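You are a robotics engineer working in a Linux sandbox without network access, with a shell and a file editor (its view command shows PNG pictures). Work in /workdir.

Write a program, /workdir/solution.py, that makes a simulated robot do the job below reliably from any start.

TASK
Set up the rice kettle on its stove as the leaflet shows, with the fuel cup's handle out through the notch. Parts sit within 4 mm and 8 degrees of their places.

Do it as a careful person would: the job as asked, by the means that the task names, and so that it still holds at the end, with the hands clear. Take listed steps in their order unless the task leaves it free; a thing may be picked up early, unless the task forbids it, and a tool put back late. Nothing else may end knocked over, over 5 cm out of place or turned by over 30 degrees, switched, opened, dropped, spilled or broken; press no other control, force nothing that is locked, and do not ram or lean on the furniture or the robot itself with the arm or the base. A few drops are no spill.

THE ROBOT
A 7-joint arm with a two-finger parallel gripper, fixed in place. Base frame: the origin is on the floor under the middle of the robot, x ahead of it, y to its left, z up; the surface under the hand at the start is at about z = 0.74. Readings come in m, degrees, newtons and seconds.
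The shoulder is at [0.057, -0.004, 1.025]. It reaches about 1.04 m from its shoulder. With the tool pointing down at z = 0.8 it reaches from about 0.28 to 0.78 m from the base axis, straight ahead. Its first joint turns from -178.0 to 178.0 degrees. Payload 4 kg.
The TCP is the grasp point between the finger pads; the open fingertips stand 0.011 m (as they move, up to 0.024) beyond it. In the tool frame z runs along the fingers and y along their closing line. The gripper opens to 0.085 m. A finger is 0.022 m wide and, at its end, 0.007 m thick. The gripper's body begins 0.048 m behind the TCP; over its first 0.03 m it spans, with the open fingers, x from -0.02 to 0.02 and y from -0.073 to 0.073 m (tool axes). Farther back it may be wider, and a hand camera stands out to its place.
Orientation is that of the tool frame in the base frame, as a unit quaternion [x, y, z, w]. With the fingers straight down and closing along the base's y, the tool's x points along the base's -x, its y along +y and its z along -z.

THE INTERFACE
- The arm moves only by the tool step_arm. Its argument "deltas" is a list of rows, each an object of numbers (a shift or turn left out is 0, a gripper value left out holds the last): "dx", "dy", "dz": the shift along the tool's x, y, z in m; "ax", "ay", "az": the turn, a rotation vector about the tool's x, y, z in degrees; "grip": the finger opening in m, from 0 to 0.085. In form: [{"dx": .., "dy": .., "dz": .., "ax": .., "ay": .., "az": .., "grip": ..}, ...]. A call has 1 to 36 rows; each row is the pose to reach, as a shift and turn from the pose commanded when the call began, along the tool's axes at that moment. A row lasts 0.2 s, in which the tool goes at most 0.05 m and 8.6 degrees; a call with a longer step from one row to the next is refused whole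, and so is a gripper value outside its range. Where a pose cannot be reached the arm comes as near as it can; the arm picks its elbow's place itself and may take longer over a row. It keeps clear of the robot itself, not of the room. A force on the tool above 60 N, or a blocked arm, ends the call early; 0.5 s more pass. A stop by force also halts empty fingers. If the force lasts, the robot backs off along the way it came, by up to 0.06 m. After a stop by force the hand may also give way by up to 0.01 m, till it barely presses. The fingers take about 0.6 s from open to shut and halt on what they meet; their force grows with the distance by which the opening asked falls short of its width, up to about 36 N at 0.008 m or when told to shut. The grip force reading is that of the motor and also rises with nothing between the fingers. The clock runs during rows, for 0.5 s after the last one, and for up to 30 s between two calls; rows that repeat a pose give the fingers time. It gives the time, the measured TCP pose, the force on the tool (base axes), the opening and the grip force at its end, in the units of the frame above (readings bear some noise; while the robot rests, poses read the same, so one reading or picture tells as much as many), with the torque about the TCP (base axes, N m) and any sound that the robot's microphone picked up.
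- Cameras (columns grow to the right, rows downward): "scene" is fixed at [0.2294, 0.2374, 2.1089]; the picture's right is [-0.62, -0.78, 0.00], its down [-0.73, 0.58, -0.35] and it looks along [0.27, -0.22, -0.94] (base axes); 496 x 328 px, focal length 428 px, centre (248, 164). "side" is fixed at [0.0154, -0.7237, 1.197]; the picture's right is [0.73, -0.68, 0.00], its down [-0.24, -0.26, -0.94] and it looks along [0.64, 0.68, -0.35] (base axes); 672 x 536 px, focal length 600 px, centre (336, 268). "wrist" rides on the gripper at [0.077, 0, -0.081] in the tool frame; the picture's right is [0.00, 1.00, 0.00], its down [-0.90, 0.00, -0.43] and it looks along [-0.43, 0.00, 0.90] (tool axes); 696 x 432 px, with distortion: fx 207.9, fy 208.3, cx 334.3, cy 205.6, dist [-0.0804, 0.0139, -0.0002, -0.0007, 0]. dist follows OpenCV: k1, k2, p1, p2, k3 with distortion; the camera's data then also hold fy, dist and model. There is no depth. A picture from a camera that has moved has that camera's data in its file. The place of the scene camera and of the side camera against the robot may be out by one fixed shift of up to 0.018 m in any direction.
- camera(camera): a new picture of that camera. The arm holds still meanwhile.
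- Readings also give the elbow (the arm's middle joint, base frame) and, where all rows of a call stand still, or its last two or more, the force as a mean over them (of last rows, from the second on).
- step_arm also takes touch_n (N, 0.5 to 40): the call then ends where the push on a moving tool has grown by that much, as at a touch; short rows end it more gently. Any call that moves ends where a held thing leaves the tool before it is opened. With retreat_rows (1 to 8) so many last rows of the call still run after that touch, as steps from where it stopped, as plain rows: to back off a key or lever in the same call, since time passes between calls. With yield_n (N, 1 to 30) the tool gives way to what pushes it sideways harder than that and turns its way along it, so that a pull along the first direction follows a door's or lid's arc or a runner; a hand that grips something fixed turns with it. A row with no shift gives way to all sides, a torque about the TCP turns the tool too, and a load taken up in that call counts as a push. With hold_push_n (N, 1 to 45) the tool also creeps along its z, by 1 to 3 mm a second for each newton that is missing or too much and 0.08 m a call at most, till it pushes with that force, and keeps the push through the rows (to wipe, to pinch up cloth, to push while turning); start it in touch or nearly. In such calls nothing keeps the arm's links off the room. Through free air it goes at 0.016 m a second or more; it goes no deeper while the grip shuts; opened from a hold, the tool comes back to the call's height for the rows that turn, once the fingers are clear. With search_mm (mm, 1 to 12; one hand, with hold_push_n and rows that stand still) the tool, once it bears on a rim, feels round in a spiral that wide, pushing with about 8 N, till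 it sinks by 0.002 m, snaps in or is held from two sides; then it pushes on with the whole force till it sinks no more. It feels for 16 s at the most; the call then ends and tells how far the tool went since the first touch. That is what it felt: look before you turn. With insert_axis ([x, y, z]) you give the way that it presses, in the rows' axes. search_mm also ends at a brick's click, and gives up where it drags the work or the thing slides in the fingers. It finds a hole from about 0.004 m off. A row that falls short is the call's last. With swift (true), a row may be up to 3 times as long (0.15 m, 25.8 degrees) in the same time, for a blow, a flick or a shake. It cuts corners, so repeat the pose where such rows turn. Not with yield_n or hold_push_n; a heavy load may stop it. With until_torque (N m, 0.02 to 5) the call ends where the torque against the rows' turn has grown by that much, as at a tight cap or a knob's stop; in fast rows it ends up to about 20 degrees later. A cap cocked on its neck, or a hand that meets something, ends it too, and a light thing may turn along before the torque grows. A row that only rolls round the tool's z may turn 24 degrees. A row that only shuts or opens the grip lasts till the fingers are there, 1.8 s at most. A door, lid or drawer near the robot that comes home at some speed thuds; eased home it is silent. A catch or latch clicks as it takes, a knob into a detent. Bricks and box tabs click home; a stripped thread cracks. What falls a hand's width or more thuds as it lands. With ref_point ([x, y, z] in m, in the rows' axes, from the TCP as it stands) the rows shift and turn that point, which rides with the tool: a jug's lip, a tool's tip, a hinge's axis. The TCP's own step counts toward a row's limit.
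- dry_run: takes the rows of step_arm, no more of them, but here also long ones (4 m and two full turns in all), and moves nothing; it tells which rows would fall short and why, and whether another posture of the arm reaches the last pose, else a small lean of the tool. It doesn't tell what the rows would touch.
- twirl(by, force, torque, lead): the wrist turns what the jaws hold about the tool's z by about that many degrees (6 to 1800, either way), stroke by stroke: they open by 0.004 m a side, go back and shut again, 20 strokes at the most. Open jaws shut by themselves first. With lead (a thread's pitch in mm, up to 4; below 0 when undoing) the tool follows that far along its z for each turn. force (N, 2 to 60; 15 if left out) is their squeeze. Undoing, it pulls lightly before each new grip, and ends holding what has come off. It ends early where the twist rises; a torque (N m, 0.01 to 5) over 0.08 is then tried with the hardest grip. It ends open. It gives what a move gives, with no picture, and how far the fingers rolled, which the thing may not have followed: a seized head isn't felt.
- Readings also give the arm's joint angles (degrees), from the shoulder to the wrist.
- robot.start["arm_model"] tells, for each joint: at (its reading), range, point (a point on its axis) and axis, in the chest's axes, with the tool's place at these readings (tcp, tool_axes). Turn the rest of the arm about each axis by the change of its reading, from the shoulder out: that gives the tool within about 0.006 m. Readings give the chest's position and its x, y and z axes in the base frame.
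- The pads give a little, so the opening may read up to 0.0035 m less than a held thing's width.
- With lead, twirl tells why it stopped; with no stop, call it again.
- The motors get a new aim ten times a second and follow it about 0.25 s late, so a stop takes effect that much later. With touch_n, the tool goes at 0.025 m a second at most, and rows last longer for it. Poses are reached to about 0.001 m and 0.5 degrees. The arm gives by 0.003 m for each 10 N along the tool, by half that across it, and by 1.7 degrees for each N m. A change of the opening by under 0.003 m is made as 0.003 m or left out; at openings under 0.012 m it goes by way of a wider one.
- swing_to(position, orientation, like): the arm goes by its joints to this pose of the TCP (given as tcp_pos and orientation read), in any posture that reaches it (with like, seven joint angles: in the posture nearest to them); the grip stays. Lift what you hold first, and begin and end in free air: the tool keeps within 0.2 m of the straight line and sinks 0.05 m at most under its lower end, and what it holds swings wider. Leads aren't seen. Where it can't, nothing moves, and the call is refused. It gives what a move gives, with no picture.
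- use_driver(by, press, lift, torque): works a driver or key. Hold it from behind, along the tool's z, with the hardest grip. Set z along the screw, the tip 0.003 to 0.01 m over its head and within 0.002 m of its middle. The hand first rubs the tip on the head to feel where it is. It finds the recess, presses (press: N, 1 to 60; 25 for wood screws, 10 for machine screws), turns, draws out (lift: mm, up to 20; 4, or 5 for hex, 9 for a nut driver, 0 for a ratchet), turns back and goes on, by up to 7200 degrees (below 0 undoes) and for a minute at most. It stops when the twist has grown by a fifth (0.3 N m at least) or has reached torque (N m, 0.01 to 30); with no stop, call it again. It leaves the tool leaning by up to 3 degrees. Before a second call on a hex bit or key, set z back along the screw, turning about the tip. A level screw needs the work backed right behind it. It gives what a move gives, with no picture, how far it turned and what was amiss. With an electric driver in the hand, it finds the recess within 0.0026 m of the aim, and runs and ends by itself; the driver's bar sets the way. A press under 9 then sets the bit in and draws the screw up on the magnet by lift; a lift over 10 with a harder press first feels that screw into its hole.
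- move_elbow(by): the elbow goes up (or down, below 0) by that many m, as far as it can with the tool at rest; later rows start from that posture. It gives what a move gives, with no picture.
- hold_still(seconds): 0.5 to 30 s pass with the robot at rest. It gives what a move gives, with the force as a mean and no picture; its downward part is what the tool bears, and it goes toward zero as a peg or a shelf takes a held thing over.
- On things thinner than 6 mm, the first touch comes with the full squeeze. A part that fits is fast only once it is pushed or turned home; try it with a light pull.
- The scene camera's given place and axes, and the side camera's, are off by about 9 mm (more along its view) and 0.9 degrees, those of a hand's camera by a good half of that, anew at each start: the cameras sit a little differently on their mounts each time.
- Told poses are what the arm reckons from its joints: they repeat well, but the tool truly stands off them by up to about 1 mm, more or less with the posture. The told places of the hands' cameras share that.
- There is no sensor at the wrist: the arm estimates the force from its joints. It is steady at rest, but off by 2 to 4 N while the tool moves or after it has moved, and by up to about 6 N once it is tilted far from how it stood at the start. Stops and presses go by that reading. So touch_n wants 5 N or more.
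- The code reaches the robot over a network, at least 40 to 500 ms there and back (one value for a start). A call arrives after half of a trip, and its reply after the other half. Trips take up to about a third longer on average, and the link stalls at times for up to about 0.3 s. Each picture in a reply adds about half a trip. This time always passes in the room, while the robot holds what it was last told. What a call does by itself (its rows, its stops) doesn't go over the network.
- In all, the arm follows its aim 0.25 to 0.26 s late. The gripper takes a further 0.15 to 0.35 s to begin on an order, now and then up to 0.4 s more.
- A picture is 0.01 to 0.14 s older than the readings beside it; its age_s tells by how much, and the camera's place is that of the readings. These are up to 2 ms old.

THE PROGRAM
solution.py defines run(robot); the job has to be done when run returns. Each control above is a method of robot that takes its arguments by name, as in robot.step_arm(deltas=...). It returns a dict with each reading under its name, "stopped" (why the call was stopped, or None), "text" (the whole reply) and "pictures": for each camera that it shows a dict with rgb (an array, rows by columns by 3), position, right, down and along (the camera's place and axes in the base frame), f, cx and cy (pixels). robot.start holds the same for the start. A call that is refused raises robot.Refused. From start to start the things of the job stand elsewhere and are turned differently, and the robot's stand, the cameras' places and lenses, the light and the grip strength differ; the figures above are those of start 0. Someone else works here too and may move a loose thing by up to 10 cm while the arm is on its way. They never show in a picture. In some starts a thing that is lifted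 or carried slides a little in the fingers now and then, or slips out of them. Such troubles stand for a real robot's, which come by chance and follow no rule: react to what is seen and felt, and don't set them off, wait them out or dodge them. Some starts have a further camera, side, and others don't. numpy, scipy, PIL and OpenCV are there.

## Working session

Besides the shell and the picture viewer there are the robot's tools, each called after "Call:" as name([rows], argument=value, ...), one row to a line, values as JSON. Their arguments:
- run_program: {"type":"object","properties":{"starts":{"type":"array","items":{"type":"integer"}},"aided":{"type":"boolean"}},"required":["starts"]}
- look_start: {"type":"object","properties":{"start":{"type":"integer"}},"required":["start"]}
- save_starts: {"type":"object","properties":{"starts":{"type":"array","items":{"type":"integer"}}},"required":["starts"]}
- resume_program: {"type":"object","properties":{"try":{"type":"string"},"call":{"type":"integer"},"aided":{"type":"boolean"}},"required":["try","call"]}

Start 0 reads:
time: 0.0
tcp_pos: [0.3721, -0.2702, 1.0329]
orientation: [0.0, 1.0, 0.0, 0.0]
wrist_force: [0.0, 0.0, 0.0]
ft_torque: [0.0, 0.0, 0.0]
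width: 0.0851
gripper_force: 0.1
joint angles: [-33.9, 15.2, 9.5, 91.3, -2.6, 73.7, -136.2]
elbow: [0.149, -0.0661, 1.4313]
chest position: [-0.0, -0.0001, 1.0249]
chest axes: [[1.0, 0.0004, 0.0], [-0.0004, 1.0, 0.0], [0.0, 0.0, 1.0]]
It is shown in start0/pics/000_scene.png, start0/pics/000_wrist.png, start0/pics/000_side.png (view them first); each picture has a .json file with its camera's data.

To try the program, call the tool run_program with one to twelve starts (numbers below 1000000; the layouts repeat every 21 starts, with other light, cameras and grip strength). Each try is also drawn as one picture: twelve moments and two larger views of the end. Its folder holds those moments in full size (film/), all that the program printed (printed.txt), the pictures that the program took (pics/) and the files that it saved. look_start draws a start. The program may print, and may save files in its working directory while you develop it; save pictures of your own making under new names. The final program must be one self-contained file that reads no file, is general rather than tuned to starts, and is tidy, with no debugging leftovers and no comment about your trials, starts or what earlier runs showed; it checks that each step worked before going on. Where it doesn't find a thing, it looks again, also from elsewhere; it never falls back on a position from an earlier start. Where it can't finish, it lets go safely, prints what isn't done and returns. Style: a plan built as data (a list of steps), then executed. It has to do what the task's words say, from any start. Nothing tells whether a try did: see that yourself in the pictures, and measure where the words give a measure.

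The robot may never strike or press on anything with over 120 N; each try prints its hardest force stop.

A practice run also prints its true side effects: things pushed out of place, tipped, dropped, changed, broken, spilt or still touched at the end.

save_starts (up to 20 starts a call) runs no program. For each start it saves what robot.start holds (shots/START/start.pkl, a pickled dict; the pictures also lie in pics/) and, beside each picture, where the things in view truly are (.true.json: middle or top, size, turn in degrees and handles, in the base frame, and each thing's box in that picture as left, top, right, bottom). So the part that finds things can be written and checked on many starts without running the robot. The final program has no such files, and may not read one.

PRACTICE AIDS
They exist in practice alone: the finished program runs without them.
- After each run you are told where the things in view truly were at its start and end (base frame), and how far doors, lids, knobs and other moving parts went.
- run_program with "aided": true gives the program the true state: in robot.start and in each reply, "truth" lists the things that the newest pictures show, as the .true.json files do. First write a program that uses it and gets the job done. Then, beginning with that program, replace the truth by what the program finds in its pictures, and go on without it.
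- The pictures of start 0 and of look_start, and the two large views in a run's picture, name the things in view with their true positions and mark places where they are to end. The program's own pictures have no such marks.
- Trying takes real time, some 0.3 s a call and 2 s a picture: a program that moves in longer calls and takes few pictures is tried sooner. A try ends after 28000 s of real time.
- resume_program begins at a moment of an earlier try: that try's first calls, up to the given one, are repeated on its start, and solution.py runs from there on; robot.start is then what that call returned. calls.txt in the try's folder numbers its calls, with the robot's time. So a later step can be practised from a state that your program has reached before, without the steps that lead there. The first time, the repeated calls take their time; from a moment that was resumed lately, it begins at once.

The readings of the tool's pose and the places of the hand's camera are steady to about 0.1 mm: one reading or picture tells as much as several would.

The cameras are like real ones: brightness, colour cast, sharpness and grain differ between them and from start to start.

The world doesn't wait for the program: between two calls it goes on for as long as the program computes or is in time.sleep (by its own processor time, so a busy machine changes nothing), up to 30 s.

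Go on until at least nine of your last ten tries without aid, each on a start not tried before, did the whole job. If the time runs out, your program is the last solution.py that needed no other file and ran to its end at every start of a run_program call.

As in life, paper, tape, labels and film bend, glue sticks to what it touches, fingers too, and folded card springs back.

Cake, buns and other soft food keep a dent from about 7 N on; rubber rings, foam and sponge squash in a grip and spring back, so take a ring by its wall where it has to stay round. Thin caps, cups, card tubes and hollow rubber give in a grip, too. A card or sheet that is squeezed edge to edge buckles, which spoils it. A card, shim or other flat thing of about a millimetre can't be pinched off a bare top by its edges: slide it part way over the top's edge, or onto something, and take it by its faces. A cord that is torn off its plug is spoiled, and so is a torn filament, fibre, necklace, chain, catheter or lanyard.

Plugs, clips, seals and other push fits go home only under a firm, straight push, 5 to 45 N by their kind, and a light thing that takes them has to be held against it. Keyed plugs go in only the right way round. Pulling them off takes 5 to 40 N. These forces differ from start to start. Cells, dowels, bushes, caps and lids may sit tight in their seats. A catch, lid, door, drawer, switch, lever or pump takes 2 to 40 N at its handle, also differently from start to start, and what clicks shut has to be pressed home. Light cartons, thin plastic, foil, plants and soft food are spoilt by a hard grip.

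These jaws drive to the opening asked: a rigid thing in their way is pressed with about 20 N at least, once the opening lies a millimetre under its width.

```bash
cd /workdir && ls -laR . | head -50 && cat start0/pics/*.json
```

```text
.:
total 16
drwxr-xr-x  4 agent agent 4096 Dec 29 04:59 .
drwxr-xr-x 22 root  root  4096 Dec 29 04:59 ..
drwxr-xr-x  2 agent agent 4096 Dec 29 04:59 pics
drwxr-xr-x  3 agent agent 4096 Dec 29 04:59 start0

./pics:
total 8
drwxr-xr-x 2 agent agent 4096 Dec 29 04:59 .
drwxr-xr-x 4 agent agent 4096 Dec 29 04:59 ..

./start0:
total 12
drwxr-xr-x 3 agent agent 4096 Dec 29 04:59 .
drwxr-xr-x 4 agent agent 4096 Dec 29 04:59 ..
drwxr-xr-x 2 agent agent 4096 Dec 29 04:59 pics

./start0/pics:
total 1120
drwxr-xr-x 2 agent agent   4096 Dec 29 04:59 .
drwxr-xr-x 3 agent agent   4096 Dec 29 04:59 ..
-rw-r--r-- 1 agent agent    199 Jan  1  1970 000_scene.json
-rw-r--r-- 1 agent agent 227428 Jan  1  1970 000_scene.png
-rw-r--r-- 1 agent agent    197 Jan  1  1970 000_side.json
-rw-r--r-- 1 agent agent 509016 Jan  1  1970 000_side.png
-rw-r--r-- 1 agent agent    276 Jan  1  1970 000_wrist.json
-rw-r--r-- 1 agent agent 383009 Jan  1  1970 000_wrist.png
{"position": [0.2294, 0.2374, 2.1089], "right": [-0.6232, -0.7821, 0.0], "down": [-0.7338, 0.5847, -0.3458], "along": [0.2705, -0.2155, -0.9383], "f": 428.5, "cx": 248.0, "cy": 164.0, "age_s": 0.086}{"position": [0.0154, -0.7237, 1.197], "right": [0.7291, -0.6844, 0.0], "down": [-0.2408, -0.2566, -0.936], "along": [0.6406, 0.6825, -0.3519], "f": 599.7, "cx": 336.0, "cy": 268.0, "age_s": 0.091}{"position": [0.2953, -0.2701, 1.1137], "right": [-0.0015, 1.0, 0.0005], "down": [0.9033, 0.0013, 0.4291], "along": [0.4291, 0.0011, -0.9033], "f": 207.9, "cx": 334.3, "cy": 205.6, "fy": 208.3, "dist": [-0.0804, 0.0139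, -0.0002, -0.0007, 0], "model": "radial", "age_s": 0.038}
```

View /workdir/start0/pics/000_scene.png

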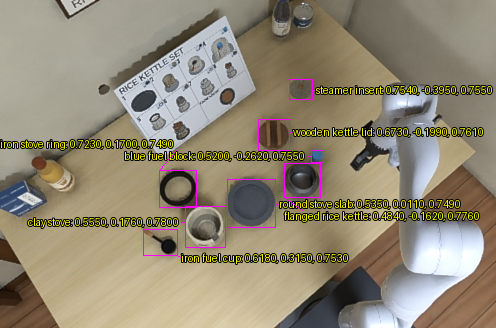

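View /workdir/start0/pics/000_wrist.png

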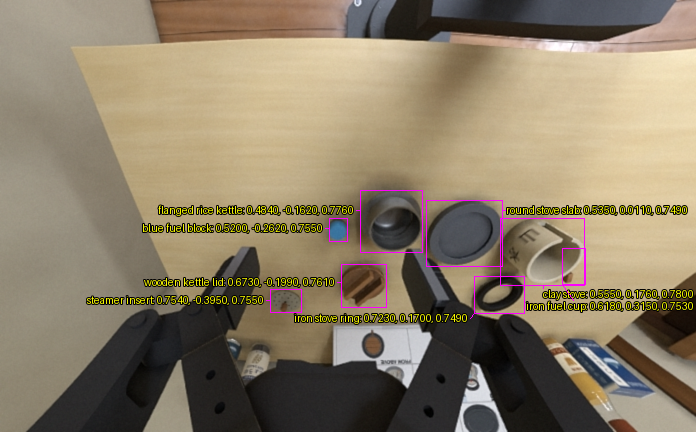

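View /workdir/start0/pics/000_side.png

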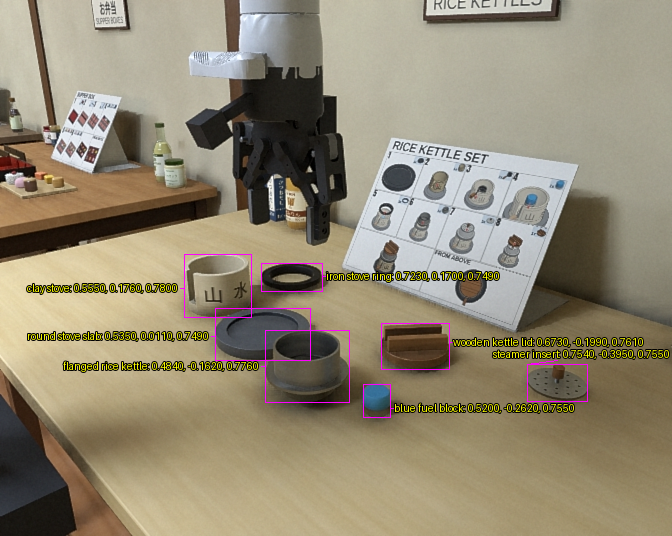

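Call:
save_starts(starts=[0,1,2,3,4,5,6,7,8,9,10,11,12,13,14,15,16,17,18,19])

```text
shots/0: start.pkl, pics/000_scene.true.json, pics/000_wrist.true.json, pics/000_side.true.json
shots/1: start.pkl, pics/000_scene.true.json, pics/000_wrist.true.json, pics/000_side.true.json
shots/2: start.pkl, pics/000_scene.true.json, pics/000_wrist.true.json, pics/000_side.true.json
shots/3: start.pkl, pics/000_scene.true.json, pics/000_wrist.true.json, pics/000_side.true.json
shots/4: start.pkl, pics/000_scene.true.json, pics/000_wrist.true.json, pics/000_side.true.json
shots/5: start.pkl, pics/000_scene.true.json, pics/000_wrist.true.json, pics/000_side.true.json
shots/6: start.pkl, pics/000_scene.true.json, pics/000_wrist.true.json, pics/000_side.true.json
shots/7: start.pkl, pics/000_scene.true.json, pics/000_wrist.true.json, pics/000_side.true.json
shots/8: start.pkl, pics/000_scene.true.json, pics/000_wrist.true.json, pics/000_side.true.json
shots/9: start.pkl, pics/000_scene.true.json, pics/000_wrist.true.json, pics/000_side.true.json
shots/10: start.pkl, pics/000_scene.true.json, pics/000_wrist.true.json, pics/000_side.true.json
shots/11: start.pkl, pics/000_scene.true.json, pics/000_wrist.true.json, pics/000_side.true.json
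shots/12: start.pkl, pics/000_scene.true.json, pics/000_wrist.true.json, pics/000_side.true.json
shots/13: start.pkl, pics/000_scene.true.json, pics/000_wrist.true.json, pics/000_side.true.json
shots/14: start.pkl, pics/000_scene.true.json, pics/000_wrist.true.json, pics/000_side.true.json
shots/15: start.pkl, pics/000_scene.true.json, pics/000_wrist.true.json, pics/000_side.true.json
shots/16: start.pkl, pics/000_scene.true.json, pics/000_wrist.true.json, pics/000_side.true.json
shots/17: start.pkl, pics/000_scene.true.json, pics/000_wrist.true.json, pics/000_side.true.json
shots/18: start.pkl, pics/000_scene.true.json, pics/000_wrist.true.json, pics/000_side.true.json
shots/19: start.pkl, pics/000_scene.true.json, pics/000_wrist.true.json, pics/000_side.true.json
```

```bash
cd /workdir && ls -R . | head -60; nproc; free -g; python3 -c "import cv2, numpy, scipy, sys; print(cv2.__version__, numpy.__version__, scipy.__version__, sys.version)"; pip list 2>/dev/null
```

```text
.:
pics
shots
start0

./pics:

./shots:
0
1
10
11
12
13
14
15
16
17
18
19
2
3
4
5
6
7
8
9

./shots/0:
pics
start.pkl

./shots/0/pics:
000_scene.json
000_scene.png
000_scene.true.json
000_side.json
000_side.png
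000_side.true.json
000_wrist.json
000_wrist.png
000_wrist.true.json

./shots/1:
pics
start.pkl

./shots/1/pics:
000_scene.json
000_scene.png
000_scene.true.json
000_side.json
000_side.png
000_side.true.json
000_wrist.json
000_wrist.png
000_wrist.true.json

./shots/10:
2
               total        used        free      shared  buff/cache   available
Mem:               3           0           3           0           0           3
Swap:              0           0           0
4.12.0 2.3.5 1.16.1 3.13.15 (main, Aug  5 2026, 12:25:43) [GCC 15.3.0]
```

```bash
cd /workdir && mkdir -p my && python3 -c "
import cv2
im=cv2.imread('shots/0/pics/000_side.png')
c=im[130:340,335:590]
cv2.imwrite('my/leaf0.png',cv2.resize(c,None,fx=5,fy=5,interpolation=cv2.INTER_CUBIC))
c=im[240:420,170:600]
cv2.imwrite('my/parts0.png',cv2.resize(c,None,fx=3,fy=3,interpolation=cv2.INTER_CUBIC))
"
```

```text
(no output)
```

View /workdir/my/leaf0.png

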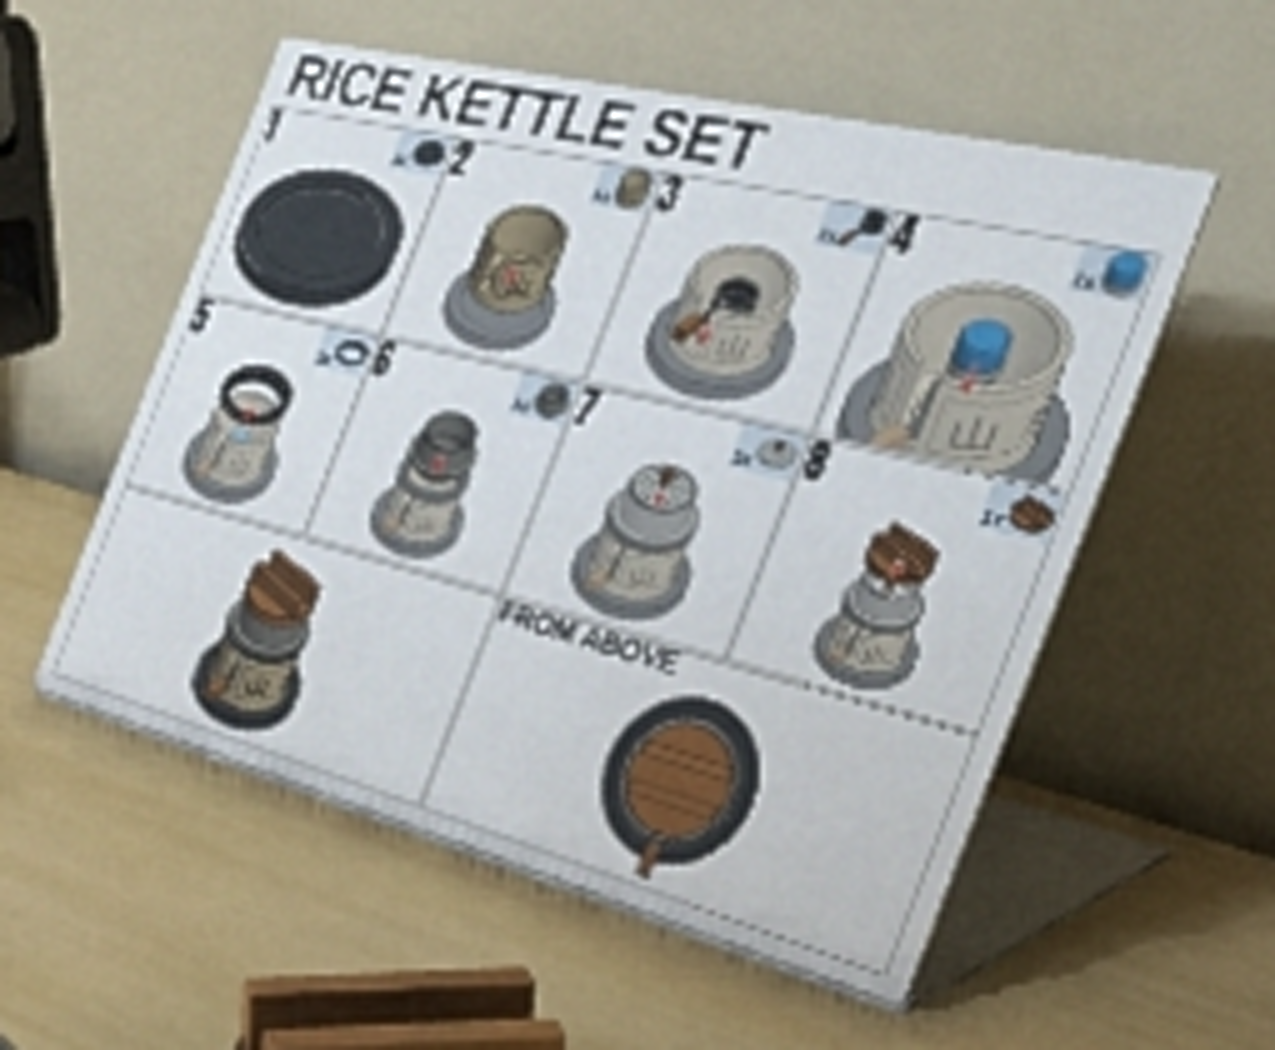

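View /workdir/my/parts0.png

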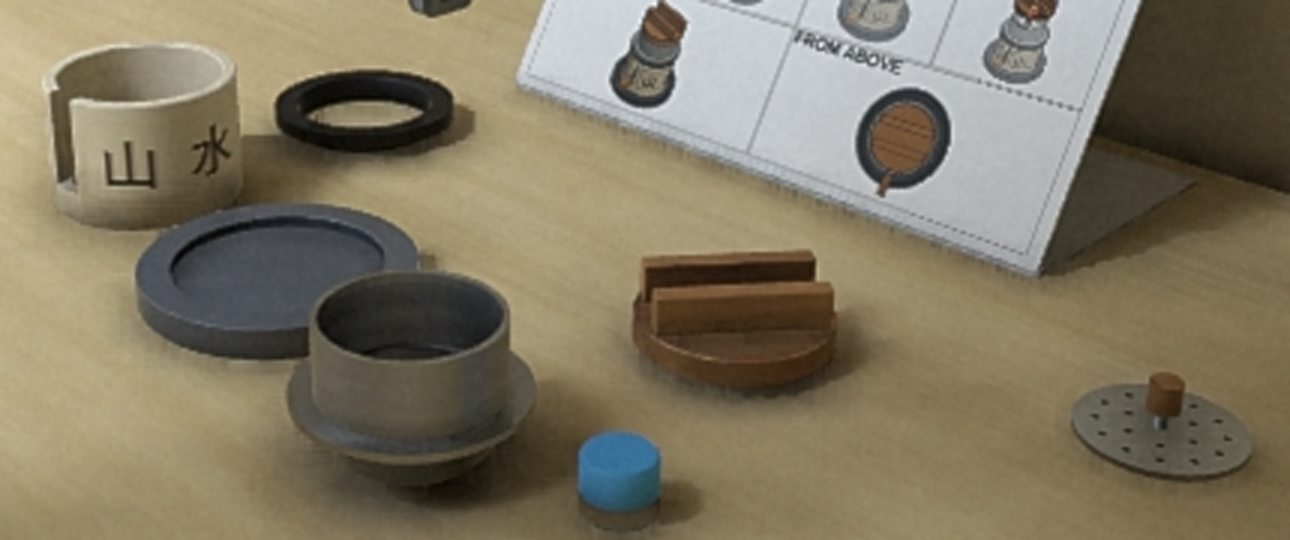

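```bash
cd /workdir && python3 -c "
import json,pickle,glob,os
for s in range(20):
    d=pickle.load(open(f'shots/{s}/start.pkl','rb'))
    print('==',s,d['tcp_pos'],d['orientation'],d['chest position'],list(d['pictures']), {c:(p['rgb'].shape,p['f']) for c,p in d['pictures'].items()})
    print('   scene',d['pictures']['scene']['position'], 'side', d['pictures'].get('side',{}).get('position'))
    T={}
    for f in glob.glob(f'shots/{s}/pics/*.true.json'):
        for t in json.load(open(f))['things']: T[t['name']]=t
    for n in sorted(T):
        t=T[n]; print('   ',n,t['centre'],t['size'],t['yaw'],t['foot_top_z'],{k:v for k,v in t.items() if k not in ('name','centre','size','yaw','foot_top_z','box','tilt')})
"
```

```text
== 0 [0.3721, -0.2702, 1.0329] [0.0, 1.0, 0.0, 0.0] [-0.0, -0.0001, 1.0249] ['scene', 'wrist', 'side'] {'scene': ((328, 496, 3), 428.5), 'wrist': ((432, 696, 3), 207.9), 'side': ((536, 672, 3), 599.7)}
   scene [0.2294 0.2374 2.1089] side [ 0.0154 -0.7237  1.197 ]
    blue fuel block [0.52, -0.262, 0.755] [0.036, 0.036, 0.03] -5.0 [0.74, 0.77] {}
    clay stove [0.555, 0.176, 0.78] [0.116, 0.116, 0.08] -87.0 [0.74, 0.82] {}
    flanged rice kettle [0.484, -0.162, 0.776] [0.116, 0.116, 0.072] -173.0 [0.74, 0.812] {}
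    iron fuel cup [0.618, 0.315, 0.753] [0.048, 0.118, 0.027] 109.0 [0.74, 0.767] {}
    iron stove ring [0.723, 0.17, 0.749] [0.12, 0.12, 0.018] -60.0 [0.74, 0.758] {}
    round stove slab [0.535, 0.011, 0.749] [0.156, 0.156, 0.019] -85.0 [0.74, 0.759] {}
    steamer insert [0.754, -0.395, 0.755] [0.082, 0.082, 0.03] 27.0 [0.74, 0.77] {}
    wooden kettle lid [0.673, -0.199, 0.761] [0.106, 0.106, 0.042] 142.0 [0.74, 0.782] {}
== 1 [0.5016, -0.21, 1.0193] [0.0, 1.0, 0.0, 0.0] [0.0001, 0.0001, 1.0248] ['scene', 'wrist', 'side'] {'scene': ((328, 496, 3), 280.4), 'wrist': ((432, 696, 3), 207.9), 'side': ((536, 672, 3), 583.0)}
   scene [0.2718 0.2924 1.7905] side [0.3468 0.8946 1.2744]
    blue fuel block [0.431, -0.203, 0.755] [0.036, 0.036, 0.03] 128.0 [0.74, 0.77] {}
    clay stove [0.491, 0.268, 0.78] [0.116, 0.116, 0.08] -72.0 [0.74, 0.82] {}
    flanged rice kettle [0.545, -0.128, 0.776] [0.116, 0.116, 0.072] -17.0 [0.74, 0.812] {}
    iron fuel cup [0.519, 0.436, 0.753] [0.048, 0.118, 0.027] 39.0 [0.74, 0.767] {}
    iron stove ring [0.734, 0.243, 0.749] [0.12, 0.12, 0.018] -96.0 [0.74, 0.758] {}
    round stove slab [0.578, 0.066, 0.749] [0.156, 0.156, 0.019] 3.0 [0.74, 0.759] {}
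    steamer insert [0.714, -0.359, 0.755] [0.082, 0.082, 0.03] 58.0 [0.74, 0.77] {}
    wooden kettle lid [0.749, -0.099, 0.761] [0.106, 0.106, 0.042] 176.0 [0.74, 0.782] {}
== 2 [0.3898, 0.2877, 1.0105] [0.0, 1.0, 0.0, -0.001] [-0.0, -0.0, 1.0248] ['scene', 'wrist', 'side'] {'scene': ((328, 496, 3), 382.7), 'wrist': ((432, 696, 3), 207.9), 'side': ((536, 672, 3), 736.3)}
   scene [ 0.3628 -0.1388  1.7918] side [0.2068 1.2802 1.2323]
    blue fuel block [0.722, -0.113, 0.755] [0.036, 0.036, 0.03] -67.0 [0.74, 0.77] {}
    clay stove [0.374, 0.266, 0.78] [0.116, 0.116, 0.08] -12.0 [0.74, 0.82] {}
    flanged rice kettle [0.457, -0.17, 0.776] [0.116, 0.116, 0.072] 108.0 [0.74, 0.812] {}
    iron fuel cup [0.669, 0.479, 0.753] [0.048, 0.118, 0.027] 174.0 [0.74, 0.767] {}
    iron stove ring [0.699, 0.267, 0.749] [0.12, 0.12, 0.018] 39.0 [0.74, 0.758] {}
    round stove slab [0.584, 0.029, 0.749] [0.156, 0.156, 0.019] -74.0 [0.74, 0.759] {}
    steamer insert [0.707, -0.288, 0.755] [0.082, 0.082, 0.03] 157.0 [0.74, 0.77] {}
    wooden kettle lid [0.76, 0.084, 0.761] [0.106, 0.106, 0.042] -178.0 [0.74, 0.782] {}
== 3 [0.5303, -0.1184, 1.0055] [-0.001, 1.0, 0.0, 0.0] [-0.0, -0.0001, 1.0247] ['scene', 'wrist', 'side'] {'scene': ((328, 496, 3), 450.6), 'wrist': ((432, 696, 3), 207.9), 'side': ((536, 672, 3), 618.2)}
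   scene [0.1323 0.0596 2.1048] side [ 0.0748 -0.7212  1.2483]
    blue fuel block [0.602, -0.415, 0.755] [0.036, 0.036, 0.03] 74.0 [0.74, 0.77] {}
    clay stove [0.669, 0.151, 0.78] [0.116, 0.116, 0.08] -150.0 [0.74, 0.82] {}
    flanged rice kettle [0.496, -0.11, 0.776] [0.116, 0.116, 0.072] -91.0 [0.74, 0.812] {}
    iron fuel cup [0.566, 0.377, 0.753] [0.048, 0.118, 0.027] -96.0 [0.74, 0.767] {}
    iron stove ring [0.731, 0.333, 0.749] [0.12, 0.12, 0.018] 73.0 [0.74, 0.758] {}
    round stove slab [0.44, 0.129, 0.749] [0.156, 0.156, 0.019] 118.0 [0.74, 0.759] {}
    steamer insert [0.683, -0.261, 0.755] [0.082, 0.082, 0.03] -95.0 [0.74, 0.77] {}
    wooden kettle lid [0.738, -0.061, 0.761] [0.106, 0.106, 0.042] -47.0 [0.74, 0.782] {}
== 4 [0.3844, -0.3526, 1.0212] [-0.001, 1.0, 0.0, 0.0] [0.0, -0.0001, 1.0247] ['scene', 'wrist', 'side'] {'scene': ((328, 496, 3), 374.9), 'wrist': ((432, 696, 3), 207.9), 'side': ((536, 672, 3), 693.9)}
   scene [ 0.3449 -0.2313  1.7992] side [0.11   0.7745 1.0887]
    blue fuel block [0.678, -0.174, 0.755] [0.036, 0.036, 0.03] 105.0 [0.74, 0.77] {}
    clay stove [0.427, 0.035, 0.78] [0.116, 0.116, 0.08] -83.0 [0.74, 0.82] {}
    flanged rice kettle [0.521, -0.168, 0.776] [0.116, 0.116, 0.072] 80.0 [0.74, 0.812] {}
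    iron fuel cup [0.447, 0.269, 0.753] [0.048, 0.118, 0.027] -130.0 [0.74, 0.767] {}
    iron stove ring [0.697, 0.237, 0.749] [0.12, 0.12, 0.018] 153.0 [0.74, 0.758] {}
    round stove slab [0.734, 0.004, 0.749] [0.156, 0.156, 0.019] -101.0 [0.74, 0.759] {}
    steamer insert [0.71, -0.317, 0.755] [0.082, 0.082, 0.03] 89.0 [0.74, 0.77] {}
    wooden kettle lid [0.831, -0.3, 0.761] [0.106, 0.106, 0.042] -104.0 [0.74, 0.782] {}
== 5 [0.4861, 0.1751, 1.0005] [0.0, 1.0, 0.0, 0.001] [-0.0001, -0.0001, 1.0248] ['scene', 'wrist', 'side'] {'scene': ((328, 496, 3), 258.5), 'wrist': ((432, 696, 3), 207.9), 'side': ((536, 672, 3), 656.8)}
   scene [0.4285 0.0969 1.8002] side [0.093  0.6675 1.2682]
    blue fuel block [0.341, -0.069, 0.755] [0.036, 0.036, 0.03] 171.0 [0.74, 0.77] {}
    clay stove [0.445, 0.179, 0.78] [0.116, 0.116, 0.08] 167.0 [0.74, 0.82] {}
    flanged rice kettle [0.616, -0.198, 0.776] [0.116, 0.116, 0.072] -91.0 [0.74, 0.812] {}
    iron fuel cup [0.577, 0.361, 0.753] [0.048, 0.118, 0.027] 5.0 [0.74, 0.767] {}
    iron stove ring [0.643, 0.176, 0.749] [0.12, 0.12, 0.018] -172.0 [0.74, 0.758] {}
    round stove slab [0.524, -0.016, 0.749] [0.156, 0.156, 0.019] 74.0 [0.74, 0.759] {}
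    steamer insert [0.634, -0.395, 0.755] [0.082, 0.082, 0.03] 99.0 [0.74, 0.77] {}
    wooden kettle lid [0.746, -0.048, 0.761] [0.106, 0.106, 0.042] -46.0 [0.74, 0.782] {}
== 6 [0.4927, 0.0636, 1.0228] [-0.001, 1.0, 0.0, 0.001] [0.0, -0.0, 1.0248] ['scene', 'wrist', 'side'] {'scene': ((328, 496, 3), 450.6), 'wrist': ((432, 696, 3), 207.9), 'side': ((536, 672, 3), 590.8)}
   scene [ 0.1417 -0.1063  2.1072] side [ 0.1415 -0.722   1.2551]
    blue fuel block [0.596, -0.338, 0.755] [0.036, 0.036, 0.03] -162.0 [0.74, 0.77] {}
    clay stove [0.442, 0.183, 0.78] [0.116, 0.116, 0.08] -164.0 [0.74, 0.82] {}
    flanged rice kettle [0.392, -0.209, 0.776] [0.116, 0.116, 0.072] -5.0 [0.74, 0.812] {}
    iron fuel cup [0.508, 0.359, 0.753] [0.048, 0.118, 0.027] 9.0 [0.74, 0.767] {}
    iron stove ring [0.732, 0.263, 0.749] [0.12, 0.12, 0.018] 4.0 [0.74, 0.758] {}
    round stove slab [0.579, 0.0, 0.749] [0.156, 0.156, 0.019] -90.0 [0.74, 0.759] {}
    steamer insert [0.718, -0.325, 0.755] [0.082, 0.082, 0.03] 121.0 [0.74, 0.77] {}
    wooden kettle lid [0.682, -0.164, 0.761] [0.106, 0.106, 0.042] -70.0 [0.74, 0.782] {}
== 7 [0.3469, 0.3014, 1.0527] [0.0, 1.0, 0.0, -0.001] [0.0001, 0.0002, 1.0251] ['scene', 'wrist', 'side'] {'scene': ((328, 496, 3), 375.4), 'wrist': ((432, 696, 3), 207.9), 'side': ((536, 672, 3), 693.3)}
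   scene [0.3793 0.0786 1.7996] side [ 0.2007 -0.7796  1.1424]
    blue fuel block [0.582, -0.192, 0.755] [0.036, 0.036, 0.03] 43.0 [0.74, 0.77] {}
    clay stove [0.393, 0.155, 0.78] [0.116, 0.116, 0.08] 120.0 [0.74, 0.82] {}
    flanged rice kettle [0.604, -0.087, 0.776] [0.116, 0.116, 0.072] -177.0 [0.74, 0.812] {}
    iron fuel cup [0.571, 0.385, 0.753] [0.048, 0.118, 0.027] -46.0 [0.74, 0.767] {}
    iron stove ring [0.737, 0.369, 0.749] [0.12, 0.12, 0.018] -80.0 [0.74, 0.758] {}
    round stove slab [0.64, 0.088, 0.749] [0.156, 0.156, 0.019] 106.0 [0.74, 0.759] {}
    steamer insert [0.533, -0.364, 0.755] [0.082, 0.082, 0.03] 153.0 [0.74, 0.77] {}
    wooden kettle lid [0.754, -0.09, 0.761] [0.106, 0.106, 0.042] -108.0 [0.74, 0.782] {}
== 8 [0.5251, -0.1393, 1.0147] [0.0, 1.0, 0.0, 0.0] [0.0, 0.0, 1.0247] ['scene', 'wrist', 'side'] {'scene': ((328, 496, 3), 348.4), 'wrist': ((432, 696, 3), 207.9), 'side': ((536, 672, 3), 582.4)}
   scene [0.3715 0.3541 1.7555] side [-0.0236  0.7692  1.1519]
    blue fuel block [0.737, -0.216, 0.755] [0.036, 0.036, 0.03] 62.0 [0.74, 0.77] {}
    clay stove [0.45, 0.315, 0.78] [0.116, 0.116, 0.08] 85.0 [0.74, 0.82] {}
    flanged rice kettle [0.486, -0.207, 0.776] [0.116, 0.116, 0.072] -170.0 [0.74, 0.812] {}
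    iron fuel cup [0.671, 0.45, 0.753] [0.048, 0.118, 0.027] 73.0 [0.74, 0.767] {}
    iron stove ring [0.677, 0.29, 0.749] [0.12, 0.12, 0.018] -65.0 [0.74, 0.758] {}
    round stove slab [0.678, 0.099, 0.749] [0.156, 0.156, 0.019] -171.0 [0.74, 0.759] {}
    steamer insert [0.415, -0.023, 0.755] [0.082, 0.082, 0.03] 70.0 [0.74, 0.77] {}
    wooden kettle lid [0.63, -0.117, 0.761] [0.106, 0.106, 0.042] 96.0 [0.74, 0.782] {}
== 9 [0.3045, 0.3283, 0.9813] [0.0, 1.0, 0.0, -0.001] [-0.0002, -0.0, 1.0249] ['scene', 'wrist', 'side'] {'scene': ((328, 496, 3), 364.7), 'wrist': ((432, 696, 3), 207.9), 'side': ((536, 672, 3), 663.1)}
   scene [0.4844 0.0255 1.8486] side [0.2582 0.7643 1.2675]
    blue fuel block [0.589, -0.404, 0.755] [0.036, 0.036, 0.03] 30.0 [0.74, 0.77] {}
    clay stove [0.454, 0.133, 0.78] [0.116, 0.116, 0.08] 90.0 [0.74, 0.82] {}
    flanged rice kettle [0.405, -0.247, 0.776] [0.116, 0.116, 0.072] 69.0 [0.74, 0.812] {}
    iron fuel cup [0.541, 0.321, 0.753] [0.048, 0.118, 0.027] 128.0 [0.74, 0.767] {}
    iron stove ring [0.761, 0.203, 0.749] [0.12, 0.12, 0.018] -52.0 [0.74, 0.758] {}
    round stove slab [0.498, -0.043, 0.749] [0.156, 0.156, 0.019] -12.0 [0.74, 0.759] {}
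    steamer insert [0.688, -0.025, 0.755] [0.082, 0.082, 0.03] 30.0 [0.74, 0.77] {}
    wooden kettle lid [0.728, -0.405, 0.761] [0.106, 0.106, 0.042] 68.0 [0.74, 0.782] {}
== 10 [0.3801, 0.3531, 1.0301] [-0.001, 1.0, 0.0, 0.0] [-0.0001, 0.0002, 1.0248] ['scene', 'wrist', 'side'] {'scene': ((328, 496, 3), 426.8), 'wrist': ((432, 696, 3), 207.9), 'side': ((536, 672, 3), 617.8)}
   scene [ 0.3276 -0.0094  1.8084] side [ 0.2172 -0.8501  1.1379]
    blue fuel block [0.698, -0.462, 0.755] [0.036, 0.036, 0.03] -167.0 [0.74, 0.77] {}
    clay stove [0.503, 0.179, 0.78] [0.116, 0.116, 0.08] 113.0 [0.74, 0.82] {}
    flanged rice kettle [0.544, -0.215, 0.776] [0.116, 0.116, 0.072] 84.0 [0.74, 0.812] {}
    iron fuel cup [0.552, 0.373, 0.753] [0.048, 0.118, 0.027] 116.0 [0.74, 0.767] {}
    iron stove ring [0.751, 0.064, 0.749] [0.12, 0.12, 0.018] -176.0 [0.74, 0.758] {}
    round stove slab [0.539, -0.018, 0.749] [0.156, 0.156, 0.019] -111.0 [0.74, 0.759] {}
    steamer insert [0.611, -0.348, 0.755] [0.082, 0.082, 0.03] 92.0 [0.74, 0.77] {}
    wooden kettle lid [0.789, -0.302, 0.761] [0.106, 0.106, 0.042] 33.0 [0.74, 0.782] {}
== 11 [0.4812, -0.0447, 1.0676] [0.001, 1.0, 0.001, 0.001] [0.0001, 0.0002, 1.0249] ['scene', 'wrist', 'side'] {'scene': ((328, 496, 3), 376.5), 'wrist': ((432, 696, 3), 207.9), 'side': ((536, 672, 3), 623.9)}
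   scene [ 0.4203 -0.1699  1.781 ] side [ 0.0072 -0.7517  1.1739]
    blue fuel block [0.78, -0.325, 0.755] [0.036, 0.036, 0.03] -105.0 [0.74, 0.77] {}
    clay stove [0.342, 0.029, 0.78] [0.116, 0.116, 0.08] 27.0 [0.74, 0.82] {}
    flanged rice kettle [0.471, -0.258, 0.776] [0.116, 0.116, 0.072] 65.0 [0.74, 0.812] {}
    iron fuel cup [0.737, 0.211, 0.753] [0.048, 0.118, 0.027] 150.0 [0.74, 0.767] {}
    iron stove ring [0.742, 0.062, 0.749] [0.12, 0.12, 0.018] -96.0 [0.74, 0.758] {}
    round stove slab [0.517, -0.038, 0.749] [0.156, 0.156, 0.019] 91.0 [0.74, 0.759] {}
    steamer insert [0.585, -0.469, 0.755] [0.082, 0.082, 0.03] -45.0 [0.74, 0.77] {}
    wooden kettle lid [0.737, -0.222, 0.761] [0.106, 0.106, 0.042] -98.0 [0.74, 0.782] {}
== 12 [0.4543, -0.1146, 1.081] [-0.001, 1.0, 0.001, -0.001] [0.0, -0.0001, 1.0248] ['scene', 'wrist', 'side'] {'scene': ((328, 496, 3), 246.1), 'wrist': ((432, 696, 3), 207.9), 'side': ((536, 672, 3), 711.8)}
   scene [0.3272 0.4815 1.801 ] side [0.0221 0.9629 1.1046]
    blue fuel block [0.426, -0.216, 0.755] [0.036, 0.036, 0.03] 107.0 [0.74, 0.77] {}
    clay stove [0.54, 0.362, 0.78] [0.116, 0.116, 0.08] 103.0 [0.74, 0.82] {}
    flanged rice kettle [0.572, -0.035, 0.776] [0.116, 0.116, 0.072] 128.0 [0.74, 0.812] {}
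    iron fuel cup [0.435, 0.586, 0.753] [0.048, 0.118, 0.027] 175.0 [0.74, 0.767] {}
    iron stove ring [0.715, 0.441, 0.749] [0.12, 0.12, 0.018] 119.0 [0.74, 0.758] {}
    round stove slab [0.633, 0.166, 0.749] [0.156, 0.156, 0.019] 10.0 [0.74, 0.759] {}
    steamer insert [0.649, -0.246, 0.755] [0.082, 0.082, 0.03] -19.0 [0.74, 0.77] {}
    wooden kettle lid [0.758, -0.043, 0.761] [0.106, 0.106, 0.042] -121.0 [0.74, 0.782] {}
== 13 [0.3312, 0.3177, 1.0728] [0.0, 1.0, -0.001, 0.0] [0.0002, -0.0001, 1.0249] ['scene', 'wrist', 'side'] {'scene': ((328, 496, 3), 342.1), 'wrist': ((432, 696, 3), 207.9), 'side': ((536, 672, 3), 669.4)}
   scene [0.3453 0.2636 1.7453] side [ 0.3265 -0.8274  1.1516]
    blue fuel block [0.517, -0.339, 0.755] [0.036, 0.036, 0.03] 174.0 [0.74, 0.77] {}
    clay stove [0.544, 0.185, 0.78] [0.116, 0.116, 0.08] -59.0 [0.74, 0.82] {}
    flanged rice kettle [0.505, -0.234, 0.776] [0.116, 0.116, 0.072] 175.0 [0.74, 0.812] {}
    iron fuel cup [0.602, 0.341, 0.753] [0.048, 0.118, 0.027] 61.0 [0.74, 0.767] {}
    iron stove ring [0.724, 0.088, 0.749] [0.12, 0.12, 0.018] -177.0 [0.74, 0.758] {}
    round stove slab [0.517, -0.029, 0.749] [0.156, 0.156, 0.019] 79.0 [0.74, 0.759] {}
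    steamer insert [0.7, -0.335, 0.755] [0.082, 0.082, 0.03] 62.0 [0.74, 0.77] {}
    wooden kettle lid [0.701, -0.115, 0.761] [0.106, 0.106, 0.042] 96.0 [0.74, 0.782] {}
== 14 [0.5421, -0.0422, 1.0039] [0.0, 1.0, 0.0, 0.001] [0.0001, 0.0, 1.0249] ['scene', 'wrist', 'side'] {'scene': ((328, 496, 3), 399.8), 'wrist': ((432, 696, 3), 207.9), 'side': ((536, 672, 3), 712.5)}
   scene [0.4311 0.0376 1.7962] side [0.181 0.782 1.144]
    blue fuel block [0.539, -0.338, 0.755] [0.036, 0.036, 0.03] 110.0 [0.74, 0.77] {}
    clay stove [0.452, 0.102, 0.78] [0.116, 0.116, 0.08] 87.0 [0.74, 0.82] {}
    flanged rice kettle [0.562, -0.184, 0.776] [0.116, 0.116, 0.072] 105.0 [0.74, 0.812] {}
    iron fuel cup [0.643, 0.434, 0.753] [0.048, 0.118, 0.027] 94.0 [0.74, 0.767] {}
    iron stove ring [0.629, 0.269, 0.749] [0.12, 0.12, 0.018] -110.0 [0.74, 0.758] {}
    round stove slab [0.681, 0.068, 0.749] [0.156, 0.156, 0.019] 1.0 [0.74, 0.759] {}
    steamer insert [0.713, -0.349, 0.755] [0.082, 0.082, 0.03] -179.0 [0.74, 0.77] {}
    wooden kettle lid [0.708, -0.168, 0.761] [0.106, 0.106, 0.042] -5.0 [0.74, 0.782] {}
== 15 [0.4996, -0.2135, 1.0504] [0.0, 1.0, 0.0, 0.0] [0.0, 0.0, 1.0249] ['scene', 'wrist', 'side'] {'scene': ((328, 496, 3), 273.5), 'wrist': ((432, 696, 3), 207.9), 'side': ((536, 672, 3), 663.0)}
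   scene [0.2275 0.3713 1.7619] side [-0.0515  0.823   1.2009]
    blue fuel block [0.544, 0.003, 0.755] [0.036, 0.036, 0.03] -116.0 [0.74, 0.77] {}
    clay stove [0.436, 0.341, 0.78] [0.116, 0.116, 0.08] 18.0 [0.74, 0.82] {}
    flanged rice kettle [0.405, 0.031, 0.776] [0.116, 0.116, 0.072] -87.0 [0.74, 0.812] {}
    iron fuel cup [0.398, 0.508, 0.753] [0.048, 0.118, 0.027] -162.0 [0.74, 0.767] {}
    iron stove ring [0.734, 0.405, 0.749] [0.12, 0.12, 0.018] 94.0 [0.74, 0.758] {}
    round stove slab [0.565, 0.158, 0.749] [0.156, 0.156, 0.019] 179.0 [0.74, 0.759] {}
    steamer insert [0.518, -0.209, 0.755] [0.082, 0.082, 0.03] 169.0 [0.74, 0.77] {}
    wooden kettle lid [0.712, -0.098, 0.761] [0.106, 0.106, 0.042] 59.0 [0.74, 0.782] {}
== 16 [0.5386, 0.0765, 0.9875] [-0.002, 1.0, 0.0, 0.001] [-0.0, -0.0, 1.0248] ['scene', 'wrist', 'side'] {'scene': ((328, 496, 3), 450.6), 'wrist': ((432, 696, 3), 207.9), 'side': ((536, 672, 3), 603.3)}
   scene [ 0.1932 -0.0941  2.1064] side [ 0.0209 -0.7438  1.1401]
    blue fuel block [0.507, -0.393, 0.755] [0.036, 0.036, 0.03] -180.0 [0.74, 0.77] {}
    clay stove [0.75, 0.009, 0.78] [0.116, 0.116, 0.08] 2.0 [0.74, 0.82] {}
    flanged rice kettle [0.496, -0.25, 0.776] [0.116, 0.116, 0.072] 81.0 [0.74, 0.812] {}
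    iron fuel cup [0.607, 0.285, 0.753] [0.048, 0.118, 0.027] -64.0 [0.74, 0.767] {}
    iron stove ring [0.55, 0.144, 0.749] [0.12, 0.12, 0.018] -174.0 [0.74, 0.758] {}
    leaflet [0.933, 0.016, 0.873] [0.42, 0.193, 0.265] -92.0 [0.74, 1.005] {}
    round stove slab [0.53, -0.035, 0.749] [0.156, 0.156, 0.019] -90.0 [0.74, 0.759] {}
    steamer insert [0.697, -0.431, 0.755] [0.082, 0.082, 0.03] 85.0 [0.74, 0.77] {}
    wooden kettle lid [0.698, -0.235, 0.761] [0.106, 0.106, 0.042] 44.0 [0.74, 0.782] {}
== 17 [0.4481, 0.1022, 1.0887] [-0.001, 1.0, 0.0, 0.0] [0.0002, -0.0, 1.0248] ['scene', 'wrist', 'side'] {'scene': ((328, 496, 3), 371.4), 'wrist': ((432, 696, 3), 207.9), 'side': ((536, 672, 3), 617.2)}
   scene [ 0.4274 -0.1793  1.6993] side [ 0.4119 -0.7337  1.1462]
    blue fuel block [0.785, -0.045, 0.755] [0.036, 0.036, 0.03] 102.0 [0.74, 0.77] {}
    clay stove [0.455, 0.282, 0.78] [0.116, 0.116, 0.08] -73.0 [0.74, 0.82] {}
    flanged rice kettle [0.458, -0.121, 0.776] [0.116, 0.116, 0.072] -9.0 [0.74, 0.812] {}
    iron fuel cup [0.615, 0.277, 0.753] [0.048, 0.118, 0.027] 29.0 [0.74, 0.767] {}
    iron stove ring [0.731, 0.102, 0.749] [0.12, 0.12, 0.018] -32.0 [0.74, 0.758] {}
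    round stove slab [0.502, 0.103, 0.749] [0.156, 0.156, 0.019] 179.0 [0.74, 0.759] {}
    steamer insert [0.667, -0.227, 0.755] [0.082, 0.082, 0.03] -69.0 [0.74, 0.77] {}
    wooden kettle lid [0.625, -0.077, 0.761] [0.106, 0.106, 0.042] 33.0 [0.74, 0.782] {}
== 18 [0.5139, -0.1755, 1.0457] [0.0, 1.0, 0.001, -0.001] [-0.0, -0.0001, 1.0248] ['scene', 'wrist', 'side'] {'scene': ((328, 496, 3), 317.6), 'wrist': ((432, 696, 3), 207.9), 'side': ((536, 672, 3), 581.2)}
   scene [0.5474 0.1713 1.8829] side [ 0.095  -0.8844  1.148 ]
    blue fuel block [0.585, -0.269, 0.755] [0.036, 0.036, 0.03] -69.0 [0.74, 0.77] {}
    clay stove [0.633, 0.124, 0.78] [0.116, 0.116, 0.08] 85.0 [0.74, 0.82] {}
    flanged rice kettle [0.762, -0.016, 0.776] [0.116, 0.116, 0.072] 87.0 [0.74, 0.812] {}
    iron fuel cup [0.517, -0.031, 0.753] [0.048, 0.118, 0.027] 84.0 [0.74, 0.767] {}
    iron stove ring [0.566, 0.312, 0.749] [0.12, 0.12, 0.018] 11.0 [0.74, 0.758] {}
    round stove slab [0.433, -0.185, 0.749] [0.156, 0.156, 0.019] 124.0 [0.74, 0.759] {}
    steamer insert [0.823, -0.401, 0.755] [0.082, 0.082, 0.03] -168.0 [0.74, 0.77] {}
    wooden kettle lid [0.728, -0.28, 0.761] [0.106, 0.106, 0.042] 175.0 [0.74, 0.782] {}
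== 19 [0.5354, -0.0925, 1.014] [0.002, 1.0, 0.001, 0.0] [0.0, 0.0001, 1.0248] ['scene', 'wrist', 'side'] {'scene': ((328, 496, 3), 349.7), 'wrist': ((432, 696, 3), 207.9), 'side': ((536, 672, 3), 658.8)}
   scene [ 0.4597 -0.1648  1.7988] side [0.1349 0.5885 1.1524]
    blue fuel block [0.741, -0.479, 0.755] [0.036, 0.036, 0.03] -72.0 [0.74, 0.77] {}
    clay stove [0.47, -0.01, 0.78] [0.116, 0.116, 0.08] 129.0 [0.74, 0.82] {}
    flanged rice kettle [0.507, -0.213, 0.776] [0.116, 0.116, 0.072] 87.0 [0.74, 0.812] {}
    iron fuel cup [0.549, 0.175, 0.753] [0.048, 0.118, 0.027] -170.0 [0.74, 0.767] {}
    iron stove ring [0.734, 0.149, 0.749] [0.12, 0.12, 0.018] -120.0 [0.74, 0.758] {}
    round stove slab [0.708, -0.106, 0.749] [0.156, 0.156, 0.019] -4.0 [0.74, 0.759] {}
    steamer insert [0.541, -0.457, 0.755] [0.082, 0.082, 0.03] -83.0 [0.74, 0.77] {}
    wooden kettle lid [0.707, -0.303, 0.761] [0.106, 0.106, 0.042] -134.0 [0.74, 0.782] {}
```

```bash
cd /workdir && cat > my/mont.py <<'E'
import cv2, numpy as np, sys
def mont(files,out,cols,w=None,h=None,labels=None):
    ims=[cv2.imread(f) if isinstance(f,str) else f for f in files]
    w=w or max(i.shape[1] for i in ims); h=h or max(i.shape[0] for i in ims)
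    rows=(len(ims)+cols-1)//cols
    M=np.zeros((rows*h,cols*w,3),np.uint8)
    for k,i in enumerate(ims):
        s=min(w/i.shape[1],h/i.shape[0])
        i=cv2.resize(i,(int(i.shape[1]*s),int(i.shape[0]*s)),interpolation=cv2.INTER_AREA if s<1 else cv2.INTER_CUBIC)
        cv2.putText(i,str(labels[k] if labels else k),(4,16),0,0.55,(0,255,255),2)
        r,c=divmod(k,cols); M[r*h:r*h+i.shape[0],c*w:c*w+i.shape[1]]=i
    cv2.imwrite(out,M)
E
cd my && python3 -c "
from mont import *
mont([f'../shots/{s}/pics/000_scene.png' for s in range(12)],'sc1.png',3,600,420)
mont([f'../shots/{s}/pics/000_scene.png' for s in range(12,20)],'sc2.png',3,600,420,labels=list(range(12,20)))
mont([f'../shots/{s}/pics/000_wrist.png' for s in range(12)],'wr1.png',3,640,400)
"
```

```text
(no output)
```

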